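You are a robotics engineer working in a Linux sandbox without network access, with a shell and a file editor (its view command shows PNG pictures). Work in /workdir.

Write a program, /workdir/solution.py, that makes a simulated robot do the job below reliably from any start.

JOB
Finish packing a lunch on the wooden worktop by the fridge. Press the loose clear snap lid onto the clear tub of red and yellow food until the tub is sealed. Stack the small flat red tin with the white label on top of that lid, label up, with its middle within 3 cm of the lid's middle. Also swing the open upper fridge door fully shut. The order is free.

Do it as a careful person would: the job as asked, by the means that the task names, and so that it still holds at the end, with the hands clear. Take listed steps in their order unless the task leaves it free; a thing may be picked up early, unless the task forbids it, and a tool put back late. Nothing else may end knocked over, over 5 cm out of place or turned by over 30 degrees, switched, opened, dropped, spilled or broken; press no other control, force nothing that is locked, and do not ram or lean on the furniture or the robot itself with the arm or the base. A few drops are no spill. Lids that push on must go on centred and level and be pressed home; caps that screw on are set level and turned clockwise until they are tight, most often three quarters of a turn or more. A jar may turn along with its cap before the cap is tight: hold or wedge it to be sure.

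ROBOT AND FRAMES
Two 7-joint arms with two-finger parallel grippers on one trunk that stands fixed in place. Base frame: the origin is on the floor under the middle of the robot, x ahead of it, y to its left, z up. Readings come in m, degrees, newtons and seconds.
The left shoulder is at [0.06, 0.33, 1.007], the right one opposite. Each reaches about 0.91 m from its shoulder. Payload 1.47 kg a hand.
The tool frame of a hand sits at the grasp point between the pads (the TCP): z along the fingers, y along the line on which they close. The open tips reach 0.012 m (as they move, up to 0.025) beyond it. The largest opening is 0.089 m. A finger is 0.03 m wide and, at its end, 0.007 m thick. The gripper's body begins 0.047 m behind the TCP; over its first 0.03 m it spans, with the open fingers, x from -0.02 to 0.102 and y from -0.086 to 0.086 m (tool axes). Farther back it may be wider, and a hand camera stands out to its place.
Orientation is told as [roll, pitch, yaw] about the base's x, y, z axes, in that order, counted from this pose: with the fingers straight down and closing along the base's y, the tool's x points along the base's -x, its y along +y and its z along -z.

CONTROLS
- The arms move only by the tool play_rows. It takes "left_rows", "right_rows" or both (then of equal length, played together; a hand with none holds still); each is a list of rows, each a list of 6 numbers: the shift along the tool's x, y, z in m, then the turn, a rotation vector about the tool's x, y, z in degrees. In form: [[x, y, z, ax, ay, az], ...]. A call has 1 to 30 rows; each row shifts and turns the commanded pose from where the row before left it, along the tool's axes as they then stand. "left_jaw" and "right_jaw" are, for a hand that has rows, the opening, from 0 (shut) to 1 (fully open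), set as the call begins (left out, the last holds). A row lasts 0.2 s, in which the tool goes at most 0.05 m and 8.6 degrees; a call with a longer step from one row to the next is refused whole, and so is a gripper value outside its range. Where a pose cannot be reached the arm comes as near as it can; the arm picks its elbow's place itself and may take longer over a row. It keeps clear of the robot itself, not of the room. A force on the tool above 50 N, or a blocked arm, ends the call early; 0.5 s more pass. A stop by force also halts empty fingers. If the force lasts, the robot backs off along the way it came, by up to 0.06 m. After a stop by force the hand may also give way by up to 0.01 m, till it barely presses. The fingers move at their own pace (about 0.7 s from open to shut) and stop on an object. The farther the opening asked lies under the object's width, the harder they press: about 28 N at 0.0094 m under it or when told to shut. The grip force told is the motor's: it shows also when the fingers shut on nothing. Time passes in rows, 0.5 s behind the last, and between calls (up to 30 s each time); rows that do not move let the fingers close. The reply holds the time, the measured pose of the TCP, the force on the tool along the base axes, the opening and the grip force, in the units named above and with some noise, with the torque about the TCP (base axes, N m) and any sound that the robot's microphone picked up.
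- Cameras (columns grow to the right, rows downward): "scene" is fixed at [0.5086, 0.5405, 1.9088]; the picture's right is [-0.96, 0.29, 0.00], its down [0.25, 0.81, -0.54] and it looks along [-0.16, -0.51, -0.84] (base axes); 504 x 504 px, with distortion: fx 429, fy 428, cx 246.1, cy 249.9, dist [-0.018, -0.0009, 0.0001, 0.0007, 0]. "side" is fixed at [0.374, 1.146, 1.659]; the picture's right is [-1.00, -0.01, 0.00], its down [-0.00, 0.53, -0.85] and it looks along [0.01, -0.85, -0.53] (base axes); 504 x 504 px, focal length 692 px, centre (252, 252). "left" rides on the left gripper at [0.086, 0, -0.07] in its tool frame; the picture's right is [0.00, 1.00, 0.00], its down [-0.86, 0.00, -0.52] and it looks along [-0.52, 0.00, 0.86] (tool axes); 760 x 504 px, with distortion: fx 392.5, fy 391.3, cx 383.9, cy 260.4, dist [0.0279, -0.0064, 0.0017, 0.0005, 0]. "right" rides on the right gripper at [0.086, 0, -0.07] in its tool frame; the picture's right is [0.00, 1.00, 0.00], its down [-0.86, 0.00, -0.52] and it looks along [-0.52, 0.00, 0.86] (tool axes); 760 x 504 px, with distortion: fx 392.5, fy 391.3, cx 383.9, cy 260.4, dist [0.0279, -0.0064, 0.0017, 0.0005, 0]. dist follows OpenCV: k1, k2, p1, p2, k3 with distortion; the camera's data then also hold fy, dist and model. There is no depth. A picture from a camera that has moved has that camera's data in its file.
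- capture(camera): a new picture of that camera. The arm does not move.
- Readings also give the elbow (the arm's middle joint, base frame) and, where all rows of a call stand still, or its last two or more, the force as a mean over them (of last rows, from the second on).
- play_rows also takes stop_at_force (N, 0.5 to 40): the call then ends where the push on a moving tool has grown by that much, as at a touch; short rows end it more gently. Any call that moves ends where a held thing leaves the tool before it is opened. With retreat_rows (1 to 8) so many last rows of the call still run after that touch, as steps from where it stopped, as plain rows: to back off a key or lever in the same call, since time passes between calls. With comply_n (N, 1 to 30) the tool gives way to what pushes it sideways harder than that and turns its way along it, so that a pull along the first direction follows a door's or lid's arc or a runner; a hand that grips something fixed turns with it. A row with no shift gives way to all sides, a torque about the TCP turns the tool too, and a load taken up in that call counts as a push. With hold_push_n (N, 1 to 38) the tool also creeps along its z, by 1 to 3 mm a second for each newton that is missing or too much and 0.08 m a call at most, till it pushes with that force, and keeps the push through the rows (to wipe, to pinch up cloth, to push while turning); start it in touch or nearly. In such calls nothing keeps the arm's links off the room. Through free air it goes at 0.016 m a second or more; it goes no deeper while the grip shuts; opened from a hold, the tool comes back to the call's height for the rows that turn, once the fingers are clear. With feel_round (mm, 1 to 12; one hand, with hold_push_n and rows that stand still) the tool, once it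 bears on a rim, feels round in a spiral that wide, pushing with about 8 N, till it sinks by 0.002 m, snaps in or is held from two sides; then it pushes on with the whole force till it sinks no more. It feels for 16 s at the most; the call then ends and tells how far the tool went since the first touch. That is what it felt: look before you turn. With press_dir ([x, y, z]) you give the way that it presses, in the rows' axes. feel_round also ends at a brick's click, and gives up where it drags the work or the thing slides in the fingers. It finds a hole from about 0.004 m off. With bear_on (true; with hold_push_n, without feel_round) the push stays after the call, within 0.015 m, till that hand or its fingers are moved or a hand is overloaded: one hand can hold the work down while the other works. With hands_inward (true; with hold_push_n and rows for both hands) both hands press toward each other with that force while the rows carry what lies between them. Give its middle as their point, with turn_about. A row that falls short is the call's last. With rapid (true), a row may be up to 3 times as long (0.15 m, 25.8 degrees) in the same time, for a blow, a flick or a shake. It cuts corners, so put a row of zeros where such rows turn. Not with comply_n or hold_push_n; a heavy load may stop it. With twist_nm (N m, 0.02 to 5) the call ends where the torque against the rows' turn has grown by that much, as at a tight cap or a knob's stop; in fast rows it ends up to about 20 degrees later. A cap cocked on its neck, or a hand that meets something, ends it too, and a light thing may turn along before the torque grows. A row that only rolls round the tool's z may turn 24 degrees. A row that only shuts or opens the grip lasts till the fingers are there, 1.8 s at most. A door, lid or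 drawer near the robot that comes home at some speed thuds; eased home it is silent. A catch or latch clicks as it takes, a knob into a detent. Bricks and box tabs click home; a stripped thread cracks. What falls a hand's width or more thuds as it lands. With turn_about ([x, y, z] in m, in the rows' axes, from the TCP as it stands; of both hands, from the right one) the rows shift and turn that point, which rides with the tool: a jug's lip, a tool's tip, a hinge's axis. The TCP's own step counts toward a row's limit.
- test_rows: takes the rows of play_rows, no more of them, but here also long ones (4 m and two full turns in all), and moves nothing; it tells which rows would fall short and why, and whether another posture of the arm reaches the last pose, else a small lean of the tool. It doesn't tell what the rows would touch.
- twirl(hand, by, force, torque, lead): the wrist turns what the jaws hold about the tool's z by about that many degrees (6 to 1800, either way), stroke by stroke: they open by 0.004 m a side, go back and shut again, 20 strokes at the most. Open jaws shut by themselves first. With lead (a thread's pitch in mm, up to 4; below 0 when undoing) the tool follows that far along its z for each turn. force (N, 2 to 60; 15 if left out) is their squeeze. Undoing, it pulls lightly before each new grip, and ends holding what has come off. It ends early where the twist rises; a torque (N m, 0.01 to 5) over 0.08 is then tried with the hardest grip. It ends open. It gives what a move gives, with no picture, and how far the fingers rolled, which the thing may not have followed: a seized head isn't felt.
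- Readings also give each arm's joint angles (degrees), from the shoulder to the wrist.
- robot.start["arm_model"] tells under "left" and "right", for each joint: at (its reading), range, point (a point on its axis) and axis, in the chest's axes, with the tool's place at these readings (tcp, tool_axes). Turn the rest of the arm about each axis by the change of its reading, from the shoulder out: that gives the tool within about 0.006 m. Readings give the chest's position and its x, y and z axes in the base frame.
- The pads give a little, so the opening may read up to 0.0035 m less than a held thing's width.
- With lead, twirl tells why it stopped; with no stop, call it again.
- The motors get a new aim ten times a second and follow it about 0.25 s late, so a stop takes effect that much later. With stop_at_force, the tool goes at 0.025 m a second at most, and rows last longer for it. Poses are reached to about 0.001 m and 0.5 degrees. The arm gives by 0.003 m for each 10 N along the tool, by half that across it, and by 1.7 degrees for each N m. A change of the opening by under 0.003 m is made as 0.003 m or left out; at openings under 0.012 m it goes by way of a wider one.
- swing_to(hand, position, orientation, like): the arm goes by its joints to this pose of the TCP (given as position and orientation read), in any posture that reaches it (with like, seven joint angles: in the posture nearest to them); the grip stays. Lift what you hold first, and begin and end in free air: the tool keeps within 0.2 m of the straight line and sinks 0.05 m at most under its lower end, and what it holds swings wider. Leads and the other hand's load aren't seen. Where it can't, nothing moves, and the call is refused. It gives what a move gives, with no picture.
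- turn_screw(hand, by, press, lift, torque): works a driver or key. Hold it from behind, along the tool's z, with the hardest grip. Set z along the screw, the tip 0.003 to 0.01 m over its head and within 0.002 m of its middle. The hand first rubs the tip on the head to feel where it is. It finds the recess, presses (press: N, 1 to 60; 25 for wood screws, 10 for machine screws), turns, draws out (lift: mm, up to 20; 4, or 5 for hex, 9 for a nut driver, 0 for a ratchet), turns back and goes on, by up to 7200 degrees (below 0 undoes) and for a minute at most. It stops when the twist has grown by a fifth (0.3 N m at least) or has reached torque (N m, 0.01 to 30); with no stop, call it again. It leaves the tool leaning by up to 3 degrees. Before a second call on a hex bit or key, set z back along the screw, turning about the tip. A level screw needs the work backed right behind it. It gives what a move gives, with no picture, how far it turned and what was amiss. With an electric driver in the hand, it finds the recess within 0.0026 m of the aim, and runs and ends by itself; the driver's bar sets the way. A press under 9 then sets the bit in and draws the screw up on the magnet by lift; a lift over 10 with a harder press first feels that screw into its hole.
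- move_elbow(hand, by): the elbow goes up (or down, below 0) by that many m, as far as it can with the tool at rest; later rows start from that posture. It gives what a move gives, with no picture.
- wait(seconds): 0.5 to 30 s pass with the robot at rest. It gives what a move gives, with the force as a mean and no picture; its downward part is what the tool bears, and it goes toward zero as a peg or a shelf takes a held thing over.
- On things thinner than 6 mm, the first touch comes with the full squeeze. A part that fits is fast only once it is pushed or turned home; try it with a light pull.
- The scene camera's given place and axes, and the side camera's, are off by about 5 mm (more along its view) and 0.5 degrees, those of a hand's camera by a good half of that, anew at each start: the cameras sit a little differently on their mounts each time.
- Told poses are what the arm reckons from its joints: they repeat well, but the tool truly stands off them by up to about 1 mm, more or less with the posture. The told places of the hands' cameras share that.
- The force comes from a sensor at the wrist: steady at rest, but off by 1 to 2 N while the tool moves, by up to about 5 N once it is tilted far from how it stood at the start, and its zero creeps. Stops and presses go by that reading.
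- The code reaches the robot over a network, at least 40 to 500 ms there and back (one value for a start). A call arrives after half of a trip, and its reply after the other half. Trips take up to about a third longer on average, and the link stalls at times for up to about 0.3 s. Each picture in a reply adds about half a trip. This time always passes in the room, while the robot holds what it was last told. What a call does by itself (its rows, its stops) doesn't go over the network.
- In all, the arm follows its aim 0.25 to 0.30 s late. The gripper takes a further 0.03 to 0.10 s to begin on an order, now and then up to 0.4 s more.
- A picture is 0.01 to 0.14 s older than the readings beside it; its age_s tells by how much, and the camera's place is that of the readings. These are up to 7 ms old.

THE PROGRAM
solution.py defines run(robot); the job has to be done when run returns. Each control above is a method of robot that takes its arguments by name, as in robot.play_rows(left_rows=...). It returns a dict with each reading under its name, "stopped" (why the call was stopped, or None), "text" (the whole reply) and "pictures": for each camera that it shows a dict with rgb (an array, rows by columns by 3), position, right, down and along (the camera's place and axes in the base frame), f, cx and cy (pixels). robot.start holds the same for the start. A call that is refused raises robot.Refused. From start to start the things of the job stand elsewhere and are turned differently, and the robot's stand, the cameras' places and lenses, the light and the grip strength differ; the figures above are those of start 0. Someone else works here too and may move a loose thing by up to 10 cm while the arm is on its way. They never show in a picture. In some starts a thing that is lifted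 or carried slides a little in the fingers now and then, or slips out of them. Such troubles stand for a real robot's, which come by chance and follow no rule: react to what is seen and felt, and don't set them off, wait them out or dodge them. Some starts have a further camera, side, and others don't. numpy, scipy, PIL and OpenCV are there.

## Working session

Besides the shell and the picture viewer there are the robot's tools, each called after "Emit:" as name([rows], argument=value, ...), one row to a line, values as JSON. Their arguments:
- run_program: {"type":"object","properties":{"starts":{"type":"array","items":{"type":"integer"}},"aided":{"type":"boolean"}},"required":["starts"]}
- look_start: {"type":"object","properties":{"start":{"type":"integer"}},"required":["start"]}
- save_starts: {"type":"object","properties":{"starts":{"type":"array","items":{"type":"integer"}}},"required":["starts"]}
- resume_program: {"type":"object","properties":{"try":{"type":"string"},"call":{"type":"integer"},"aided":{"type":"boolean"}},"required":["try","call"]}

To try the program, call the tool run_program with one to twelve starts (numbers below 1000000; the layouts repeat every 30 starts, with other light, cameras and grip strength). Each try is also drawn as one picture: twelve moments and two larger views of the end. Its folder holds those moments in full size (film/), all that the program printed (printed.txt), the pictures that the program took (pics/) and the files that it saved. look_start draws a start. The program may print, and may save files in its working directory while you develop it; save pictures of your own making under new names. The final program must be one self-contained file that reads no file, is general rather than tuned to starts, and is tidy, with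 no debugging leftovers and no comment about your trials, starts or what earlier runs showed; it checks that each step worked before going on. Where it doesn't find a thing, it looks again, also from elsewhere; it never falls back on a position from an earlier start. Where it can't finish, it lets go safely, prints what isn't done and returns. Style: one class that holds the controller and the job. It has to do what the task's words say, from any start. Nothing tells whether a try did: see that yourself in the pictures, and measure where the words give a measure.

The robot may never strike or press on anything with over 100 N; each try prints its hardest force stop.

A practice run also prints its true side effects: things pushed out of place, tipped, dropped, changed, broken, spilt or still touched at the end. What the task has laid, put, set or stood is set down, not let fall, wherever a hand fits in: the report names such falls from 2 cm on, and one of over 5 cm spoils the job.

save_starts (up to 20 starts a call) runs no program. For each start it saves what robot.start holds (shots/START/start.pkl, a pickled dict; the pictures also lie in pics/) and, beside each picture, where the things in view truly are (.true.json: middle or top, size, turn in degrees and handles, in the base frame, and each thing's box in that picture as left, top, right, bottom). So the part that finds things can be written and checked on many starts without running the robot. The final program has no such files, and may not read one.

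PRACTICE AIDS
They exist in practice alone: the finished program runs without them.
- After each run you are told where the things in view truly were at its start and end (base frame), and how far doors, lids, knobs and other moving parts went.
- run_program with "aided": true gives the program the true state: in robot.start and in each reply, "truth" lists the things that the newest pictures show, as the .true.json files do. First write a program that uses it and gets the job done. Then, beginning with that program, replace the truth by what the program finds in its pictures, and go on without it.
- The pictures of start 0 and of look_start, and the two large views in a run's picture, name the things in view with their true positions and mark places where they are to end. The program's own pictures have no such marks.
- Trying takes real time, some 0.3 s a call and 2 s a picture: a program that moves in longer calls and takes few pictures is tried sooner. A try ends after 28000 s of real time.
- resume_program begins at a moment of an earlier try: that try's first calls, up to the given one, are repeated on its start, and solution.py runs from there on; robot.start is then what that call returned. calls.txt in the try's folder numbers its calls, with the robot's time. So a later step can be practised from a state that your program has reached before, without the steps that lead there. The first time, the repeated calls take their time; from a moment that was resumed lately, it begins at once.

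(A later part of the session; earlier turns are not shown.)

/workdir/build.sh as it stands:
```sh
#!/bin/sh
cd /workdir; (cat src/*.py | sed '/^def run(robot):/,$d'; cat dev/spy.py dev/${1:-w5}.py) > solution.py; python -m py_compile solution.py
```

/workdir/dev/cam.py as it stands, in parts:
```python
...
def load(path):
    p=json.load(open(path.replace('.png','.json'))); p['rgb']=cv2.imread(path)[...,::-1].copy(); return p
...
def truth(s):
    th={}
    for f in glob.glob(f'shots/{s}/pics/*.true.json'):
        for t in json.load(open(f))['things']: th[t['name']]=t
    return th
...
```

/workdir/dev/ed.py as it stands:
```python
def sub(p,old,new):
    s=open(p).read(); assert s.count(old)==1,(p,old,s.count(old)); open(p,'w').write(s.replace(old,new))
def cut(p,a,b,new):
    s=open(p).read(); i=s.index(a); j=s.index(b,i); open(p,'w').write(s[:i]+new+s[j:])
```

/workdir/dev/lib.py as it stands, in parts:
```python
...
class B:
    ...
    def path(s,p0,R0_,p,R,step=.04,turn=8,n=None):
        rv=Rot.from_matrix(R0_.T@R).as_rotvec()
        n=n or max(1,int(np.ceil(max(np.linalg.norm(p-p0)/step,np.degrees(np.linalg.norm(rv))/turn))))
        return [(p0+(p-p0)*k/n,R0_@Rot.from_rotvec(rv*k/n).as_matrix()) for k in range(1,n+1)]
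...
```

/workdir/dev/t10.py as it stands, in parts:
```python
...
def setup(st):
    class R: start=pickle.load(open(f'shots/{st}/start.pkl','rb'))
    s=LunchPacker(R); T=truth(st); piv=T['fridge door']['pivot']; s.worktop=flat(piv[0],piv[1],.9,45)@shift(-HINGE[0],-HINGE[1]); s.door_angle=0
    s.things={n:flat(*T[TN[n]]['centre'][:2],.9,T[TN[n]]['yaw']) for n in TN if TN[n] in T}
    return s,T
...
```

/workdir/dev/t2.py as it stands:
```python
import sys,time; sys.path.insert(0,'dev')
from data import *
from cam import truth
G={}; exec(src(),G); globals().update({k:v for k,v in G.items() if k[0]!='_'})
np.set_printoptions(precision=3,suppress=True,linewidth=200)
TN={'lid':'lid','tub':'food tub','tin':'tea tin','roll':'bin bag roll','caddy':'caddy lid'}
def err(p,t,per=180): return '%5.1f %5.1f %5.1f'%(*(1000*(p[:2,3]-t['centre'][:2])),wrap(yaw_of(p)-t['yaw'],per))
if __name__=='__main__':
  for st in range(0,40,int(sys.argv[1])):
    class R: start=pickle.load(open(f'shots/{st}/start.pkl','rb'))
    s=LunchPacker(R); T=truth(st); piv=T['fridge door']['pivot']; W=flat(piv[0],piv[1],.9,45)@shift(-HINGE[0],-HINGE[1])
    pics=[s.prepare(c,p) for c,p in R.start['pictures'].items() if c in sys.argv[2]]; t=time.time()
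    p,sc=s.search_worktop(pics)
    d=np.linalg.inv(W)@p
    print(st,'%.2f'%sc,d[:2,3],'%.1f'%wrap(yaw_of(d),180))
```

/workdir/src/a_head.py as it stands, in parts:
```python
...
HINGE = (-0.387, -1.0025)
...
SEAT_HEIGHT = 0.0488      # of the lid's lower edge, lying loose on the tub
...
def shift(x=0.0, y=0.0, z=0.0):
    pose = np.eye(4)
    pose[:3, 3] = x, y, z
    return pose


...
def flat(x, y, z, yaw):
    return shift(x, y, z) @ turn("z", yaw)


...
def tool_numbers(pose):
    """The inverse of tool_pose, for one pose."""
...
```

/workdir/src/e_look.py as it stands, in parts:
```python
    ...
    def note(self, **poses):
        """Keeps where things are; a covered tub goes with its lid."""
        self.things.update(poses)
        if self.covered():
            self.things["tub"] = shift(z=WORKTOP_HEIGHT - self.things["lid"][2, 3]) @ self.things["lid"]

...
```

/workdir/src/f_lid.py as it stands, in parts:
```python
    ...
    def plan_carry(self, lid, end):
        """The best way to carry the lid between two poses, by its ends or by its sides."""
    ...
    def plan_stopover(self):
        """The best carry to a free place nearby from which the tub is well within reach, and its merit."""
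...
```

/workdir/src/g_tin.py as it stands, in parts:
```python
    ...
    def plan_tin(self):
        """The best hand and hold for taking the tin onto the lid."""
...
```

View /tmp/m.png

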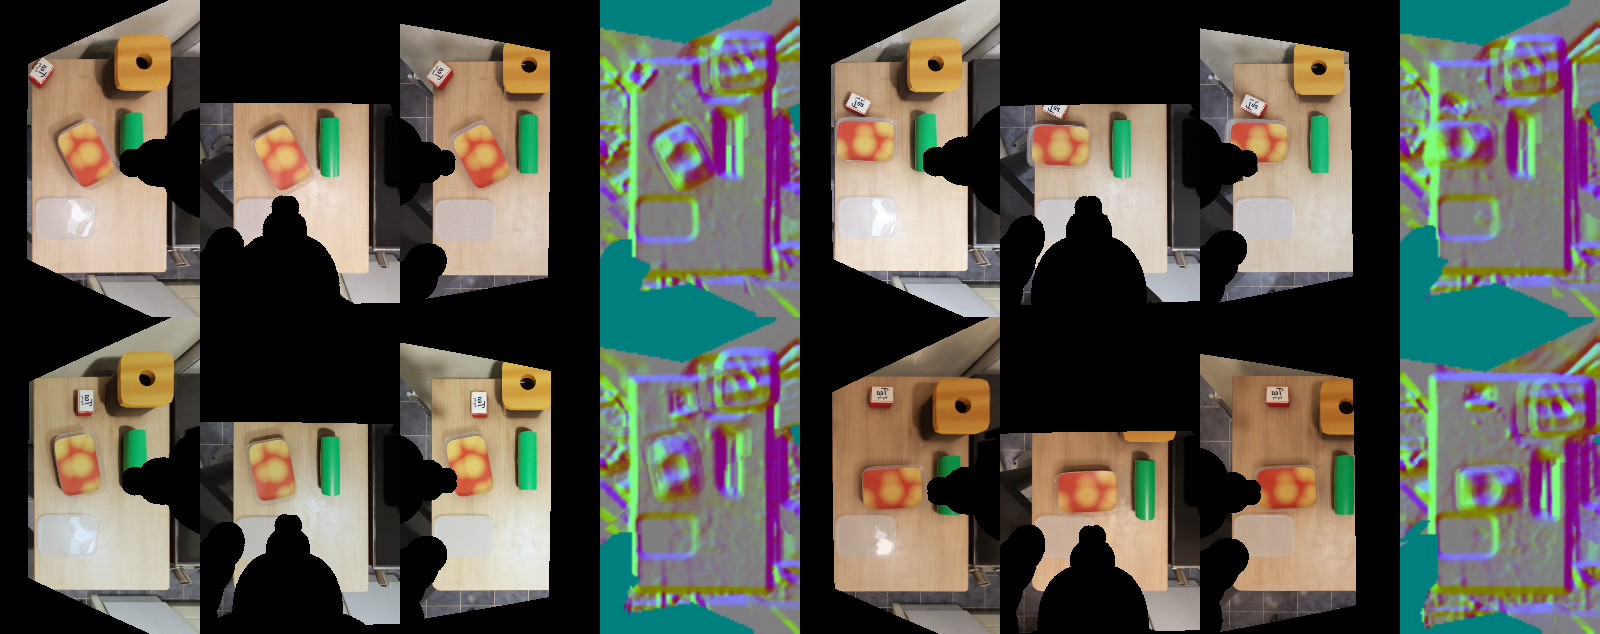

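```bash
cd /workdir && cat > dev/t52.py <<'E'
from t2 import *
import glob
H={}; exec(''.join(open(f).read() for f in sorted(glob.glob('src_ctx7/*.py'))),H)
for st in range(30):
    class R: start=pickle.load(open(f'shots/{st}/start.pkl','rb'))
    T=truth(st); piv=T['fridge door']['pivot']; line=[]
    for g in (H,G):
        s=g['LunchPacker'](R); s.worktop=flat(piv[0],piv[1],.9,45)@shift(-HINGE[0],-HINGE[1]); s.door_angle=0.
        s.things={n:flat(*T[TN[n]]['centre'][:2],.9,T[TN[n]]['yaw']) for n in TN}
        plan,m=s.plan_carry(s.things['lid'],s.things['tub']@shift(z=SEAT_HEIGHT)); m2=np.nan
        if m<0: plan,m2=s.plan_stopover()
        s.note(lid=s.things['tub']@shift(z=SEAT_HEIGHT))
        try: q=s.plan_tin(); t='%s %.3f %s'%(q['hand'][0],q['width'],tool_numbers(q['hold'])[3:].round())
        except g['Setback'] as e: t=str(e)
        line.append('%6.1f %5.1f %-28s %-26s'%(m*1000,m2*1000,str(plan['ways']['right'][0]) if plan else None,t))
    print(st,*line,sep=' | ',flush=True)
E
python dev/t52.py; python dev/t43.py 0 400 | awk '{print $1,$2,$3,$4,$5,$6,$7,$8,$9,$10,NF}' | column -c 200
```

```text
0 |   14.4   nan ((-11, 0), 270)              l 0.066 [ -0. -12. -90.]   |   14.2   nan ((-3, 0), 270)               l 0.066 [ -0. -12. -90.]  Traceback (most recent call last):
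  File "/workdir/dev/t52.py", line 9, in <module>
    s.things={n:flat(*T[TN[n]]['centre'][:2],.9,T[TN[n]]['yaw']) for n in TN}
                      ~^^^^^^^
KeyError: 'bin bag roll'
bash: column: command not found
Traceback (most recent call last):
  File "/workdir/dev/t43.py", line 25, in <module>
    print(st,'L%d %.1fs'%(st%30,t),' '.join('%4.0f'%(1000*x.min()) for x in gp),'(%.0f %.0f)'%(1000*gp[0][0],1000*gp[1][0]),*c[:-1],flush=True)
    ~~~~~^^^^^^^^^^^^^^^^^^^^^^^^^^^^^^^^^^^^^^^^^^^^^^^^^^^^^^^^^^^^^^^^^^^^^^^^^^^^^^^^^^^^^^^^^^^^^^^^^^^^^^^^^^^^^^^^^^^^^^^^^^^^^^^^^^^^^^
BrokenPipeError: [Errno 32] Broken pipe
Exception ignored on flushing sys.stdout:
BrokenPipeError: [Errno 32] Broken pipe
```

```bash
cd /workdir && python - <<'E'
import sys; sys.path.insert(0,'dev')
from ed import *
sub('dev/t52.py',"T=truth(st);","T={}; [T.update(truth(k)) for k in (st+210,st+180,st+30,st) if glob.glob(f'shots/{k}')];")
sub('dev/t52.py',"for n in TN}","for n in TN if TN[n] in T}")
E
python dev/t52.py; python dev/t43.py 0 400 > /tmp/o43; awk '{print $1,$2,$3,$4,$5,$6,$7,$8,$9,$10,NF}' /tmp/o43 | paste - - - 
```

```text
0 |   14.4   nan ((-11, 0), 270)              l 0.066 [ -0. -12. -90.]   |   14.2   nan ((-3, 0), 270)               l 0.066 [ -0. -12. -90.]  
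1 |   13.6   nan ((-3, 0), 90)                l 0.046 [-12.  -0.  -0.]   |   13.6   nan ((-3, 0), 90)                l 0.046 [-12.  -0.  -0.]  
2 |    9.1   nan ((-3, 22), 90)               l 0.046 [-0. -0.  0.]      |    9.1   nan ((-3, 22), 90)               l 0.046 [-0. -0.  0.]     
3 |    1.6   nan ((-3, -10), 270)             l 0.046 [ 24.  -0. 180.]   |    1.6   nan ((-3, -10), 90)              l 0.046 [ 24.  -0. 180.]  
4 |   -inf  10.2 ((-3, -22), 270)             l 0.066 [ -0.  -0. -90.]   |   -inf   8.2 ((-3, -22), 270)             l 0.066 [ -0.  -0. -90.]  
5 |   -inf  10.3 ((-3, -22), 270)             l 0.066 [ -0.  -0. -90.]   |   -inf   9.5 ((-3, -22), 270)             l 0.066 [ -0.  -0. -90.]  
6 |   14.2   nan ((-11, 0), 270)              l 0.046 [-0. -0.  0.]      |   14.0   nan ((-3, 0), 270)               l 0.046 [-0. -0.  0.]     
7 |   12.8   nan ((-11, 0), 270)              l 0.046 [-0. -0.  0.]      |   12.5   nan ((-3, 0), 270)               l 0.046 [-0. -0.  0.]     
8 |   13.2   nan ((-11, 0), 90)               l 0.046 [-12.  -0.  -0.]   |   13.2   nan ((-11, 0), 90)               l 0.046 [-12.  -0.  -0.]  
9 |   13.1   nan ((-11, 0), 270)              l 0.046 [ -0.  -0. 180.]   |   13.0   nan ((-3, 0), 270)               l 0.046 [ -0.  -0. 180.]  
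10 |   -3.7   8.0 ((-11, 10), 270)             l 0.046 [-0. -0.  0.]      |   -3.7   8.0 ((-11, 10), 270)             l 0.046 [-0. -0.  0.]     
11 |   14.5   nan ((-3, 0), 90)                l 0.046 [-12.  -0.  -0.]   |   14.5   nan ((-3, 0), 90)                l 0.046 [-12.  -0.  -0.]  
12 |   14.2   nan ((-3, 0), 90)                l 0.046 [24. -0.  0.]      |   14.2   nan ((-3, 0), 90)                l 0.046 [24. -0.  0.]     
13 |   10.7   nan ((-11, 10), 90)              l 0.066 [  0.  12. -90.]   |   10.7   nan ((-11, 10), 90)              l 0.066 [  0.  12. -90.]  
14 |   11.1   nan ((-3, 10), 270)              l 0.046 [-0. -0.  0.]      |   11.1   nan ((-3, 10), 270)              l 0.046 [-0. -0.  0.]     
15 |    5.3   nan ((-3, -22), 270)             l 0.046 [-0. -0.  0.]      |    5.3   nan ((-3, -22), 90)              l 0.046 [-0. -0.  0.]     
16 |    9.6   nan ((-3, 0), 90)                l 0.066 [ 0. 12. 90.]      |    9.6   nan ((-3, 0), 90)                l 0.066 [ 0. 12. 90.]     
17 |   14.1   nan ((-11, 0), 270)              l 0.046 [-0. -0.  0.]      |   14.1   nan ((-3, 0), 270)               l 0.046 [-0. -0.  0.]     
18 |   12.3   nan ((-3, 10), 90)               l 0.046 [-0. -0.  0.]      |   12.3   nan ((-3, 10), 90)               l 0.046 [-0. -0.  0.]     
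19 |   14.3   nan ((-11, 0), 270)              l 0.066 [-0. -0. 90.]      |   14.2   nan ((-3, 0), 90)                l 0.066 [-0. -0. 90.]     
20 |   12.7   nan ((-3, 10), 270)              l 0.046 [24. -0.  0.]      |   12.7   nan ((-3, 10), 270)              l 0.046 [24. -0.  0.]     
21 |   14.4   nan ((-11, 0), 270)              l 0.046 [-12.  -0.  -0.]   |   14.2   nan ((-3, 0), 270)               l 0.046 [-12.  -0.  -0.]  
22 |    4.1   nan ((-19, 10), 270)             l 0.046 [-0. -0.  0.]      |    4.1   nan ((-19, 10), 270)             l 0.046 [-0. -0.  0.]     
23 |    9.4   nan ((-3, -22), 90)              l 0.046 [-0. -0.  0.]      |    9.4   nan ((-3, -22), 90)              l 0.046 [-0. -0.  0.]     
24 |   13.7   nan ((-11, 0), 270)              l 0.046 [-0. -0.  0.]      |   13.7   nan ((-3, 0), 90)                l 0.046 [-0. -0.  0.]     
25 |   14.4   nan ((-11, 0), 270)              l 0.046 [-0. -0.  0.]      |   14.4   nan ((-3, 0), 90)                l 0.046 [-0. -0.  0.]     
26 |   14.4   nan ((-11, 0), 270)              l 0.046 [-0. -0.  0.]      |   14.1   nan ((-3, 0), 270)               l 0.046 [-0. -0.  0.]     
27 |   14.2   nan ((-3, 0), 90)                l 0.046 [-0. -0.  0.]      |   14.2   nan ((-3, 0), 90)                l 0.046 [-0. -0.  0.]     
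28 |   13.9   nan ((-11, 0), 270)              l 0.046 [-0. -0.  0.]      |   13.7   nan ((-3, 0), 270)               l 0.046 [-0. -0.  0.]     
29 |    6.6   nan ((-3, -35), 90)              l 0.046 [-0. -0.  0.]      |    6.6   nan ((-3, -35), 90)              l 0.046 [-0. -0.  0.]     
0 L0 0.4s 27 103 33 23 282 (27 103) 31	1 L1 0.3s 38 109 33 19 268 (60 123) 31	2 L2 0.3s 21 98 33 23 279 (22 98) 31
3 L3 0.3s 36 67 33 26 120 (159 105) 33	4 L4 0.4s 36 59 33 26 163 (127 59) 33	5 L5 0.3s 36 67 33 26 143 (146 81) 33
6 L6 0.8s 29 69 33 23 152 (172 111) 33	7 L7 0.3s 33 58 33 23 179 (91 58) 33	8 L8 0.4s 36 109 33 19 280 (58 120) 31
9 L9 0.3s 32 105 33 23 128 (174 109) 33	10 L10 0.8s 29 69 33 23 143 (179 114) 33	11 L11 1.0s 29 6 33 21 177 (101 6) 31
12 L12 1.8s 37 102 33 19 257 (42 102) 31	13 L13 0.8s 29 70 33 23 142 (179 114) 33	14 L14 0.5s 39 56 33 21 146 (100 63) 33
15 L15 0.3s 2 49 33 26 260 (2 49) 31	16 L16 0.3s 32 105 33 23 127 (184 115) 33	17 L17 0.3s 11 88 33 23 257 (11 88) 31
18 L18 1.8s 30 104 30 23 286 (30 106) 31	19 L19 0.3s 32 105 33 23 114 (191 119) 33	20 L20 0.3s 17 -17 33 23 175 (17 -17) 33
21 L21 0.3s 14 91 33 23 280 (14 91) 31	22 L22 0.3s 32 105 33 23 118 (188 118) 33	23 L23 1.1s 39 109 33 21 231 (53 109) 31
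24 L24 0.3s 32 106 33 23 129 (179 112) 33	25 L25 0.3s 14 90 33 23 258 (14 90) 31	26 L26 0.7s 22 98 33 23 198 (22 98) 31
27 L27 0.6s 39 57 33 21 146 (93 76) 33	28 L28 0.3s 32 106 33 23 136 (178 114) 33	29 L29 0.3s 28 104 33 23 282 (28 104) 31
30 L0 0.2s 28 104 33 23 280 (28 104) 31	31 L1 2.0s 39 109 32 19 280 (60 122) 31	32 L2 0.8s 29 69 33 23 148 (176 111) 33
33 L3 0.4s 36 59 33 26 163 (128 59) 33	34 L4 0.3s 36 66 33 27 159 (139 67) 33	35 L5 0.3s 36 62 33 26 163 (130 62) 33
36 L6 0.3s 19 95 33 23 280 (19 95) 31	37 L7 0.3s 38 90 33 23 245 (65 109) 31	38 L8 0.3s 32 105 33 19 263 (58 120) 31
39 L9 0.3s 24 100 33 23 280 (24 100) 31	121 L1 0.3s 32 105 33 19 263 (60 123) 31	122 L2 0.8s 22 98 33 23 284 (22 98) 31
123 L3 0.3s 36 67 33 27 149 (149 83) 33	124 L4 0.4s 36 67 33 26 147 (147 72) 33	126 L6 0.3s 19 96 33 23 284 (19 96) 31
127 L7 0.3s 17 93 33 23 258 (17 93) 31	128 L8 0.3s 36 109 33 19 280 (59 121) 31	129 L9 0.3s 25 101 31 23 280 (25 101) 31
130 L10 0.3s 1 78 33 23 262 (1 78) 31	131 L11 0.5s 39 67 33 21 187 (97 67) 33	132 L12 0.2s 32 98 33 19 263 (42 102) 31
133 L13 0.7s 26 102 33 23 285 (26 102) 31	134 L14 1.0s 29 30 33 21 167 (127 30) 31	135 L15 0.2s 36 64 33 26 162 (134 64) 33
136 L16 0.2s -9 68 33 23 266 (-9 68) 31	137 L17 0.2s 11 87 33 23 257 (11 87) 31	138 L18 0.7s 31 106 33 23 279 (31 107) 31
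139 L19 0.3s 32 105 33 23 117 (187 118) 33	140 L20 0.3s 25 101 33 23 279 (25 101) 31	141 L21 0.2s 15 91 33 23 280 (15 91) 31
142 L22 0.3s 32 106 33 23 107 (197 125) 33	143 L23 1.0s 30 8 29 21 159 (113 8) 31	144 L24 0.8s 29 69 33 23 147 (176 113) 33
145 L25 0.3s 13 90 33 23 258 (13 90) 31	146 L26 0.7s 29 69 33 23 161 (165 109) 33	147 L27 0.6s 39 48 33 21 103 (222 156) 33
148 L28 0.3s 8 84 33 23 280 (8 84) 31	149 L29 0.3s 28 104 33 23 279 (28 104) 31	150 L0 0.8s 29 69 33 23 148 (174 112) 33
156 L6 0.4s 19 95 33 23 258 (19 95) 31	157 L7 0.3s 32 106 33 23 116 (189 118) 33	158 L8 0.0s 31 103 31 19 281 (58 120) 17
161 L11 1.8s 35 105 33 21 232 (55 111) 31	162 L12 0.3s 32 98 33 19 263 (42 102) 31	165 L15 0.3s 36 67 33 26 142 (152 76) 33
166 L16 0.3s 32 106 33 23 107 (199 125) 33	170 L20 1.1s 25 101 33 23 286 (25 101) 31	173 L23 0.6s 39 -33 33 21 173 (67 -33) 31
174 L24 0.3s 32 105 33 23 139 (167 107) 33	175 L25 0.3s 14 91 33 23 280 (14 91) 31	179 L29 0.3s 32 105 33 23 127 (174 109) 33
180 L0 1.0s 29 70 33 23 155 (170 111) 33	181 L1 0.3s 32 105 33 19 263 (59 122) 31	182 L2 0.3s 32 17 33 10 167 (97 17) 33
183 L3 0.3s 36 67 33 26 117 (164 110) 33	184 L4 0.3s 36 67 33 26 153 (143 69) 33	185 L5 0.3s 36 67 33 26 150 (141 68) 33
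186 L6 0.3s 18 95 33 23 287 (18 95) 31	187 L7 0.3s 16 93 33 23 279 (16 93) 31	188 L8 0.3s 33 104 30 19 276 (58 120) 31
189 L9 0.3s 25 101 33 23 279 (25 101) 31	190 L10 0.3s 32 105 33 23 115 (193 125) 33	191 L11 0.5s 39 -15 33 21 172 (86 -15) 31
200 L20 0.2s 25 102 33 23 280 (25 102) 31	201 L21 0.7s 29 69 33 23 132 (187 117) 33	202 L22 0.3s 32 105 33 23 121 (180 113) 33
203 L23 0.5s 39 33 33 21 188 (131 39) 31	204 L24 1.0s 8 84 33 23 263 (8 84) 31	205 L25 0.8s 30 70 33 23 158 (165 109) 33
206 L26 0.3s 21 97 33 23 279 (21 97) 31	207 L27 1.0s 29 101 33 21 197 (51 106) 31	208 L28 0.3s 8 85 33 23 287 (8 85) 31
209 L29 0.3s 33 65 33 23 184 (87 65) 33	210 L0 0.3s 27 103 33 23 280 (27 103) 31	211 L1 0.3s 31 58 33 19 25 (216 159) 33
212 L2 0.9s 29 69 33 23 138 (185 117) 33	213 L3 0.2s 36 67 33 26 122 (147 98) 33	214 L4 0.4s 36 65 33 27 164 (137 65) 33
215 L5 0.3s 36 66 33 26 153 (140 68) 33	216 L6 0.2s 19 96 33 23 279 (19 96) 31	217 L7 0.2s 17 93 33 23 258 (17 93) 31
218 L8 0.2s 32 105 33 19 263 (58 121) 31	219 L9 0.9s 24 100 33 23 279 (24 100) 31	220 L10 0.3s 2 79 33 23 257 (2 79) 31
221 L11 0.6s 39 47 33 21 143 (198 155) 33	222 L12 0.3s 32 99 33 19 263 (43 103) 31	223 L13 0.3s 32 5 33 16 177 (77 5) 33
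224 L14 1.8s 33 94 33 21 198 (41 94) 31	225 L15 0.3s 36 62 33 26 164 (131 62) 33	226 L16 0.4s 32 106 33 23 117 (189 123) 33
227 L17 0.3s 32 105 33 23 128 (176 111) 33	228 L18 2.1s 30 107 33 23 285 (30 107) 31	229 L19 0.7s 29 70 33 23 133 (189 119) 33
230 L20 0.3s 25 101 33 23 280 (25 101) 31	231 L21 0.3s 15 91 33 23 258 (15 91) 31	232 L22 0.3s 32 105 33 23 109 (194 122) 33
233 L23 0.3s 34 100 33 21 231 (109 145) 31	234 L24 0.8s 29 69 33 23 137 (186 117) 33	235 L25 0.3s 15 91 31 23 280 (15 91) 31
236 L26 0.5s 21 98 33 23 231 (21 98) 31	237 L27 1.0s 29 100 33 21 197 (51 106) 31	238 L28 0.3s 32 106 33 23 112 (193 121) 33
239 L29 0.8s 29 70 33 23 138 (182 114) 33		
```

```bash
cd /workdir && ./build.sh w5
```

```text
(no output)
```

Emit:
run_program(starts=[213,135,244,245,250,251,255,260,262,263,269,256], aided=true)

```text
start 213: the program ran to its end; ended at 240 s after 131 calls; force stops 0; side effects: none; picture: runs/051_start213/film.png
truly, at the start (base frame, m): fridge door middle [0.634, -0.587, 1.262], turned to 35.0 degrees (shut 0.0, open 112.0); food tub middle [0.473, 0.319, 0.927], turned -136.0 degrees; tea tin middle [0.588, 0.229, 0.913], turned 178.0 degrees; lid middle [0.297, 0.368, 0.905], turned 45.0 degrees; caddy lid middle [0.697, 0.279, 0.968], turned 45.0 degrees; tea bag caddy middle [0.697, 0.279, 0.931], turned 45.0 degrees; bin bag roll middle [0.569, 0.421, 0.922], turned 135.0 degrees
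truly, at the end (base frame, m): fridge door middle [0.72, -0.436, 1.262], turned to 0.0 degrees (shut 0.0, open 112.0); food tub middle [0.471, 0.317, 0.927], turned -136.0 degrees; tea tin middle [0.472, 0.317, 0.97], turned 178.0 degrees; lid middle [0.471, 0.317, 0.952], turned 43.0 degrees; bin bag roll middle [0.569, 0.421, 0.922], turned 135.0 degrees; caddy lid middle [0.697, 0.279, 0.968], turned 45.0 degrees; tea bag caddy middle [0.697, 0.279, 0.931], turned 45.0 degrees
truly, parts that move: fridge door turns from 0 (shut) to 112 (open) degrees: 35 at the start, -0 to 35 on the way, 0 at the end; warming drawer knob turns from 0 (shut) to 80 (open) degrees: -0 at the start, -0 to -0 on the way, -0 at the end

start 135: the program ran to its end; ended at 239 s after 132 calls; force stops 0; side effects: none; picture: runs/051_start135/film.png
truly, at the start (base frame, m): fridge door middle [0.634, -0.587, 1.262], turned to 35.0 degrees (shut 0.0, open 112.0); food tub middle [0.444, 0.318, 0.927], turned -138.0 degrees; tea tin middle [0.612, 0.112, 0.913], turned -134.0 degrees; lid middle [0.297, 0.368, 0.905], turned 45.0 degrees; caddy lid middle [0.692, 0.284, 0.968], turned 45.0 degrees
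truly, at the end (base frame, m): fridge door middle [0.72, -0.436, 1.262], turned to 0.0 degrees (shut 0.0, open 112.0); food tub middle [0.444, 0.318, 0.927], turned -138.0 degrees; tea tin middle [0.444, 0.316, 0.97], turned -134.0 degrees; lid middle [0.444, 0.318, 0.952], turned 41.0 degrees; bin bag roll middle [0.564, 0.426, 0.922], turned 135.0 degrees; caddy lid middle [0.692, 0.284, 0.968], turned 45.0 degrees; tea bag caddy middle [0.692, 0.284, 0.931], turned 45.0 degrees; utensil unit top drawer middle [0.469, 0.381, 0.767], slid to 0.0 (shut 0.0, open 0.384)
truly, parts that move: fridge door turns from 0 (shut) to 112 (open) degrees: 35 at the start, -0 to 35 on the way, 0 at the end; utensil unit top drawer slides from 0 (shut) to 384 (open) mm: 0 at the start, 0 to 0 on the way, 0 at the end; tea cupboard door turns from 0 (shut) to 88 (open) degrees: 0 at the start, 0 to 0 on the way, 0 at the end; minute timer knob turns from 0 (shut) to 300 (open) degrees: 0 at the start, 0 to 0 on the way, 0 at the end; contact grill dial turns from 0 (shut) to 160 (open) degrees: 0 at the start, 0 to 0 on the way, 0 at the end; warming drawer knob turns from 0 (shut) to 80 (open) degrees: -0 at the start, -0 to -0 on the way, -0 at the end; grill knob turns from 0 (shut) to 160 (open) degrees: -0 at the start, -0 to -0 on the way, -0 at the end; utensil unit middle drawer slides from 0 (shut) to 384 (open) mm: 0 at the start, 0 to 0 on the way, 0 at the end

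start 244: the program ran to its end; ended at 348 s after 171 calls; force stops 0; side effects: none; picture: runs/051_start244/film.png
truly, at the start (base frame, m): fridge door middle [0.634, -0.587, 1.262], turned to 35.0 degrees (shut 0.0, open 112.0); food tub middle [0.46, 0.239, 0.927], turned 124.0 degrees; tea tin middle [0.607, 0.129, 0.913], turned -45.0 degrees; lid middle [0.297, 0.368, 0.905], turned 45.0 degrees; caddy lid middle [0.713, 0.203, 0.968], turned 45.0 degrees; bin bag roll middle [0.586, 0.345, 0.922], turned 135.0 degrees; tea bag caddy middle [0.713, 0.203, 0.931], turned 45.0 degrees
truly, at the end (base frame, m): fridge door middle [0.72, -0.436, 1.262], turned to 0.0 degrees (shut 0.0, open 112.0); food tub middle [0.46, 0.24, 0.927], turned 124.0 degrees; tea tin middle [0.462, 0.24, 0.97], turned -45.0 degrees; lid middle [0.46, 0.24, 0.952], turned -56.0 degrees; bin bag roll middle [0.586, 0.345, 0.922], turned 135.0 degrees; caddy lid middle [0.713, 0.203, 0.968], turned 45.0 degrees
truly, parts that move: fridge door turns from 0 (shut) to 112 (open) degrees: 35 at the start, -0 to 35 on the way, 0 at the end; contact grill lid turns from 0 (shut) to 98 (open) degrees: -0 at the start, -0 to -0 on the way, -0 at the end; minute timer knob turns from 0 (shut) to 300 (open) degrees: 0 at the start, 0 to 0 on the way, 0 at the end

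start 245: the program ran to its end; ended at 289 s after 169 calls; force stops 0; side effects: none; picture: runs/051_start245/film.png
truly, at the start (base frame, m): fridge door middle [0.634, -0.587, 1.262], turned to 35.0 degrees (shut 0.0, open 112.0); food tub middle [0.461, 0.25, 0.927], turned 101.0 degrees; tea tin middle [0.653, 0.213, 0.913], turned -47.0 degrees; lid middle [0.297, 0.368, 0.905], turned 45.0 degrees; caddy lid middle [0.76, 0.251, 0.968], turned 45.0 degrees
truly, at the end (base frame, m): fridge door middle [0.72, -0.436, 1.262], turned to 0.0 degrees (shut 0.0, open 112.0); food tub middle [0.462, 0.25, 0.927], turned 101.0 degrees; tea tin middle [0.465, 0.251, 0.97], turned -47.0 degrees; lid middle [0.462, 0.25, 0.952], turned 101.0 degrees; bin bag roll middle [0.633, 0.392, 0.922], turned 135.0 degrees; utensil unit top drawer middle [0.469, 0.381, 0.767], slid to 0.0 (shut 0.0, open 0.384)
truly, parts that move: fridge door turns from 0 (shut) to 112 (open) degrees: 35 at the start, -0 to 35 on the way, 0 at the end; utensil unit top drawer slides from 0 (shut) to 384 (open) mm: 0 at the start, 0 to 0 on the way, 0 at the end; minute timer knob turns from 0 (shut) to 300 (open) degrees: 0 at the start, 0 to 0 on the way, 0 at the end; contact grill dial turns from 0 (shut) to 160 (open) degrees: 0 at the start, 0 to 0 on the way, 0 at the end; utensil unit middle drawer slides from 0 (shut) to 384 (open) mm: 0 at the start, 0 to 0 on the way, 0 at the end; warming drawer knob turns from 0 (shut) to 80 (open) degrees: -0 at the start, -0 to -0 on the way, -0 at the end; contact grill lid turns from 0 (shut) to 98 (open) degrees: -0 at the start, -0 to -0 on the way, -0 at the end

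start 250: the program ran to its end; ended at 322 s after 164 calls; force stops 0; side effects: none; picture: runs/051_start250/film.png
truly, at the start (base frame, m): fridge door middle [0.669, -0.622, 1.262], turned to 35.0 degrees (shut 0.0, open 112.0); food tub middle [0.515, 0.24, 0.927], turned 119.0 degrees; tea tin middle [0.653, 0.112, 0.913], turned -8.0 degrees; lid middle [0.332, 0.332, 0.905], turned 45.0 degrees
truly, at the end (base frame, m): fridge door middle [0.755, -0.471, 1.262], turned to 0.0 degrees (shut 0.0, open 112.0); food tub middle [0.516, 0.24, 0.927], turned 119.0 degrees; tea tin middle [0.516, 0.238, 0.97], turned -8.0 degrees; lid middle [0.516, 0.24, 0.952], turned 120.0 degrees; bin bag roll middle [0.677, 0.366, 0.922], turned 135.0 degrees; utensil unit top drawer middle [0.505, 0.346, 0.767], slid to 0.0 (shut 0.0, open 0.384)
truly, parts that move: fridge door turns from 0 (shut) to 112 (open) degrees: 35 at the start, -0 to 35 on the way, 0 at the end; utensil unit top drawer slides from 0 (shut) to 384 (open) mm: 0 at the start, 0 to 0 on the way, 0 at the end; utensil unit middle drawer slides from 0 (shut) to 384 (open) mm: 0 at the start, 0 to 0 on the way, 0 at the end

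start 251: the program ran to its end; ended at 214 s after 129 calls; force stops 0; side effects: none; picture: runs/051_start251/film.png
truly, at the start (base frame, m): fridge door middle [0.669, -0.693, 1.262], turned to 35.0 degrees (shut 0.0, open 112.0); food tub middle [0.525, 0.124, 0.927], turned -150.0 degrees; tea tin middle [0.635, -0.068, 0.913], turned 8.0 degrees; lid middle [0.332, 0.262, 0.905], turned 45.0 degrees; caddy lid middle [0.747, 0.158, 0.968], turned 45.0 degrees; bin bag roll middle [0.62, 0.3, 0.922], turned 135.0 degrees; tea bag caddy middle [0.747, 0.158, 0.931], turned 45.0 degrees
truly, at the end (base frame, m): fridge door middle [0.755, -0.542, 1.262], turned to 0.0 degrees (shut 0.0, open 112.0); food tub middle [0.526, 0.124, 0.927], turned -150.0 degrees; tea tin middle [0.527, 0.125, 0.97], turned 8.0 degrees; lid middle [0.526, 0.124, 0.952], turned 29.0 degrees; bin bag roll middle [0.62, 0.3, 0.922], turned 135.0 degrees; minute timer knob middle [0.493, 0.603, 0.889], turned to 0.0 degrees (shut 0.0, open 300.0); utensil unit top drawer middle [0.505, 0.275, 0.767], slid to 0.0 (shut 0.0, open 0.384)
truly, parts that move: fridge door turns from 0 (shut) to 112 (open) degrees: 35 at the start, -0 to 35 on the way, 0 at the end; utensil unit top drawer slides from 0 (shut) to 384 (open) mm: 0 at the start, 0 to 0 on the way, 0 at the end; minute timer knob turns from 0 (shut) to 300 (open) degrees: 0 at the start, 0 to 0 on the way, 0 at the end; utensil unit middle drawer slides from 0 (shut) to 384 (open) mm: 0 at the start, 0 to 0 on the way, 0 at the end

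start 255: the program ran to its end; ended at 224 s after 133 calls; force stops 0; side effects: none; picture: runs/051_start255/film.png
truly, at the start (base frame, m): fridge door middle [0.634, -0.587, 1.262], turned to 35.0 degrees (shut 0.0, open 112.0); food tub middle [0.444, 0.318, 0.927], turned -138.0 degrees; tea tin middle [0.612, 0.112, 0.913], turned -134.0 degrees; lid middle [0.297, 0.368, 0.905], turned 45.0 degrees; caddy lid middle [0.692, 0.284, 0.968], turned 45.0 degrees; tea bag caddy middle [0.692, 0.284, 0.931], turned 45.0 degrees; bin bag roll middle [0.564, 0.426, 0.922], turned 135.0 degrees
truly, at the end (base frame, m): fridge door middle [0.72, -0.436, 1.262], turned to 0.0 degrees (shut 0.0, open 112.0); food tub middle [0.445, 0.317, 0.927], turned -138.0 degrees; tea tin middle [0.446, 0.317, 0.97], turned -134.0 degrees; lid middle [0.445, 0.317, 0.952], turned 43.0 degrees; bin bag roll middle [0.564, 0.426, 0.922], turned 135.0 degrees; caddy lid middle [0.692, 0.284, 0.968], turned 45.0 degrees; tea bag caddy middle [0.692, 0.284, 0.931], turned 45.0 degrees
truly, parts that move: fridge door turns from 0 (shut) to 112 (open) degrees: 35 at the start, -0 to 35 on the way, 0 at the end; warming drawer knob turns from 0 (shut) to 80 (open) degrees: 0 at the start, 0 to 0 on the way, 0 at the end; minute timer knob turns from 0 (shut) to 300 (open) degrees: 0 at the start, 0 to 0 on the way, 0 at the end

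start 260: the program ran to its end; ended at 434 s after 224 calls; force stops 0; side effects: food tub was pushed out of place; picture: runs/051_start260/film.png
truly, at the start (base frame, m): fridge door middle [0.669, -0.622, 1.262], turned to 35.0 degrees (shut 0.0, open 112.0); food tub middle [0.542, 0.167, 0.927], turned 37.0 degrees; tea tin middle [0.678, 0.035, 0.913], turned -138.0 degrees; lid middle [0.332, 0.332, 0.905], turned 45.0 degrees
truly, at the end (base frame, m): fridge door middle [0.755, -0.471, 1.262], turned to 0.0 degrees (shut 0.0, open 112.0); food tub middle [0.52, 0.199, 0.927], turned 5.0 degrees; tea tin middle [0.52, 0.198, 0.97], turned -139.0 degrees; lid middle [0.52, 0.199, 0.952], turned 5.0 degrees; bin bag roll middle [0.633, 0.357, 0.922], turned 135.0 degrees; utensil unit top drawer middle [0.505, 0.346, 0.767], slid to 0.0 (shut 0.0, open 0.384)
truly, parts that move: fridge door turns from 0 (shut) to 112 (open) degrees: 35 at the start, -0 to 35 on the way, 0 at the end; utensil unit top drawer slides from 0 (shut) to 384 (open) mm: 0 at the start, 0 to 0 on the way, 0 at the end; minute timer knob turns from 0 (shut) to 300 (open) degrees: 0 at the start, 0 to 0 on the way, 0 at the end; contact grill dial turns from 0 (shut) to 160 (open) degrees: 0 at the start, 0 to 0 on the way, 0 at the end; warming drawer knob turns from 0 (shut) to 80 (open) degrees: 0 at the start, 0 to 0 on the way, 0 at the end; utensil unit middle drawer slides from 0 (shut) to 384 (open) mm: 0 at the start, 0 to 0 on the way, 0 at the end; contact grill lid turns from 0 (shut) to 98 (open) degrees: -0 at the start, -0 to -0 on the way, -0 at the end
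Setback (seal the tub): the lid did not go on

start 262: the program ran to its end; ended at 264 s after 135 calls; force stops 0; side effects: none; picture: runs/051_start262/film.png
truly, at the start (base frame, m): fridge door middle [0.669, -0.622, 1.262], turned to 35.0 degrees (shut 0.0, open 112.0); food tub middle [0.519, 0.283, 0.927], turned 129.0 degrees; tea tin middle [0.604, 0.08, 0.913], turned 16.0 degrees; lid middle [0.332, 0.332, 0.905], turned 45.0 degrees; caddy lid middle [0.743, 0.232, 0.968], turned 45.0 degrees; bin bag roll middle [0.616, 0.374, 0.922], turned 135.0 degrees; tea bag caddy middle [0.743, 0.232, 0.931], turned 45.0 degrees
truly, at the end (base frame, m): fridge door middle [0.755, -0.471, 1.262], turned to 0.0 degrees (shut 0.0, open 112.0); food tub middle [0.525, 0.281, 0.927], turned 129.0 degrees; tea tin middle [0.525, 0.28, 0.97], turned 16.0 degrees; lid middle [0.525, 0.281, 0.952], turned -51.0 degrees; bin bag roll middle [0.616, 0.374, 0.922], turned 135.0 degrees; caddy lid middle [0.743, 0.232, 0.968], turned 45.0 degrees
truly, parts that move: fridge door turns from 0 (shut) to 112 (open) degrees: 35 at the start, -0 to 35 on the way, 0 at the end; kettle lid turns from 0 (shut) to 82 (open) degrees: -0 at the start, -0 to -0 on the way, -0 at the end; minute timer knob turns from 0 (shut) to 300 (open) degrees: 0 at the start, 0 to 0 on the way, 0 at the end; contact grill dial turns from 0 (shut) to 160 (open) degrees: 0 at the start, 0 to 0 on the way, 0 at the end; warming drawer knob turns from 0 (shut) to 80 (open) degrees: -0 at the start, -0 to -0 on the way, -0 at the end; utensil unit middle drawer slides from 0 (shut) to 384 (open) mm: 0 at the start, 0 to 0 on the way, 0 at the end; contact grill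 lid turns from 0 (shut) to 98 (open) degrees: -0 at the start, -0 to -0 on the way, -0 at the end

start 263: the program ran to its end; ended at 220 s after 123 calls; force stops 0; side effects: none; picture: runs/051_start263/film.png
truly, at the start (base frame, m): fridge door middle [0.669, -0.693, 1.262], turned to 35.0 degrees (shut 0.0, open 112.0); food tub middle [0.491, 0.152, 0.927], turned -9.0 degrees; tea tin middle [0.579, -0.053, 0.913], turned -51.0 degrees; lid middle [0.332, 0.262, 0.905], turned 45.0 degrees; bin bag roll middle [0.627, 0.245, 0.922], turned 135.0 degrees; caddy lid middle [0.755, 0.104, 0.968], turned 45.0 degrees; tea bag caddy middle [0.755, 0.104, 0.931], turned 45.0 degrees
truly, at the end (base frame, m): fridge door middle [0.755, -0.542, 1.262], turned to 0.0 degrees (shut 0.0, open 112.0); food tub middle [0.492, 0.151, 0.927], turned -9.0 degrees; tea tin middle [0.491, 0.151, 0.97], turned -52.0 degrees; lid middle [0.492, 0.151, 0.952], turned -8.0 degrees; bin bag roll middle [0.627, 0.245, 0.922], turned 135.0 degrees; utensil unit top drawer middle [0.505, 0.275, 0.767], slid to 0.0 (shut 0.0, open 0.384)
truly, parts that move: fridge door turns from 0 (shut) to 112 (open) degrees: 35 at the start, -0 to 35 on the way, 0 at the end; utensil unit top drawer slides from 0 (shut) to 384 (open) mm: 0 at the start, 0 to 0 on the way, 0 at the end; kettle lid turns from 0 (shut) to 82 (open) degrees: -0 at the start, -0 to -0 on the way, -0 at the end; utensil unit middle drawer slides from 0 (shut) to 384 (open) mm: 0 at the start, 0 to 0 on the way, 0 at the end

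start 269: the program ran to its end; ended at 272 s after 131 calls; force stops 0; side effects: none; picture: runs/051_start269/film.png
truly, at the start (base frame, m): fridge door middle [0.669, -0.622, 1.262], turned to 35.0 degrees (shut 0.0, open 112.0); food tub middle [0.472, 0.187, 0.927], turned 165.0 degrees; tea tin middle [0.601, 0.014, 0.913], turned 178.0 degrees; lid middle [0.332, 0.332, 0.905], turned 45.0 degrees
truly, at the end (base frame, m): fridge door middle [0.755, -0.471, 1.262], turned to 0.0 degrees (shut 0.0, open 112.0); food tub middle [0.474, 0.186, 0.927], turned 165.0 degrees; tea tin middle [0.474, 0.186, 0.97], turned 178.0 degrees; lid middle [0.474, 0.186, 0.952], turned -15.0 degrees; bin bag roll middle [0.672, 0.361, 0.922], turned 135.0 degrees
truly, parts that move: fridge door turns from 0 (shut) to 112 (open) degrees: 35 at the start, -0 to 35 on the way, 0 at the end

start 256: the program ran to its end; ended at 298 s after 162 calls; force stops 0; side effects: none; picture: runs/051_start256/film.png
truly, at the start (base frame, m): fridge door middle [0.669, -0.622, 1.262], turned to 35.0 degrees (shut 0.0, open 112.0); food tub middle [0.491, 0.269, 0.927], turned -145.0 degrees; tea tin middle [0.663, 0.156, 0.913], turned 157.0 degrees; lid middle [0.332, 0.332, 0.905], turned 45.0 degrees
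truly, at the end (base frame, m): fridge door middle [0.755, -0.471, 1.262], turned to 0.0 degrees (shut 0.0, open 112.0); food tub middle [0.489, 0.265, 0.927], turned -145.0 degrees; tea tin middle [0.49, 0.264, 0.97], turned 160.0 degrees; lid middle [0.489, 0.265, 0.952], turned 34.0 degrees; bin bag roll middle [0.598, 0.392, 0.922], turned 135.0 degrees; caddy lid middle [0.726, 0.25, 0.968], turned 45.0 degrees; utensil unit top drawer middle [0.505, 0.346, 0.767], slid to 0.0 (shut 0.0, open 0.384); tea bag caddy middle [0.726, 0.25, 0.931], turned 45.0 degrees
truly, parts that move: fridge door turns from 0 (shut) to 112 (open) degrees: 35 at the start, -0 to 35 on the way, 0 at the end; utensil unit top drawer slides from 0 (shut) to 384 (open) mm: 0 at the start, 0 to 0 on the way, 0 at the end; tea cupboard door turns from 0 (shut) to 88 (open) degrees: 0 at the start, 0 to 0 on the way, 0 at the end; minute timer knob turns from 0 (shut) to 300 (open) degrees: 0 at the start, 0 to 0 on the way, 0 at the end; contact grill dial turns from 0 (shut) to 160 (open) degrees: 0 at the start, 0 to 0 on the way, 0 at the end; warming drawer knob turns from 0 (shut) to 80 (open) degrees: -0 at the start, -0 to -0 on the way, -0 at the end; grill knob turns from 0 (shut) to 160 (open) degrees: -0 at the start, -0 to -0 on the way, -0 at the end; utensil unit middle drawer slides from 0 (shut) to 384 (open) mm: 0 at the start, 0 to 0 on the way, 0 at the end
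Setback (stack the tin): the tin was not caught
```

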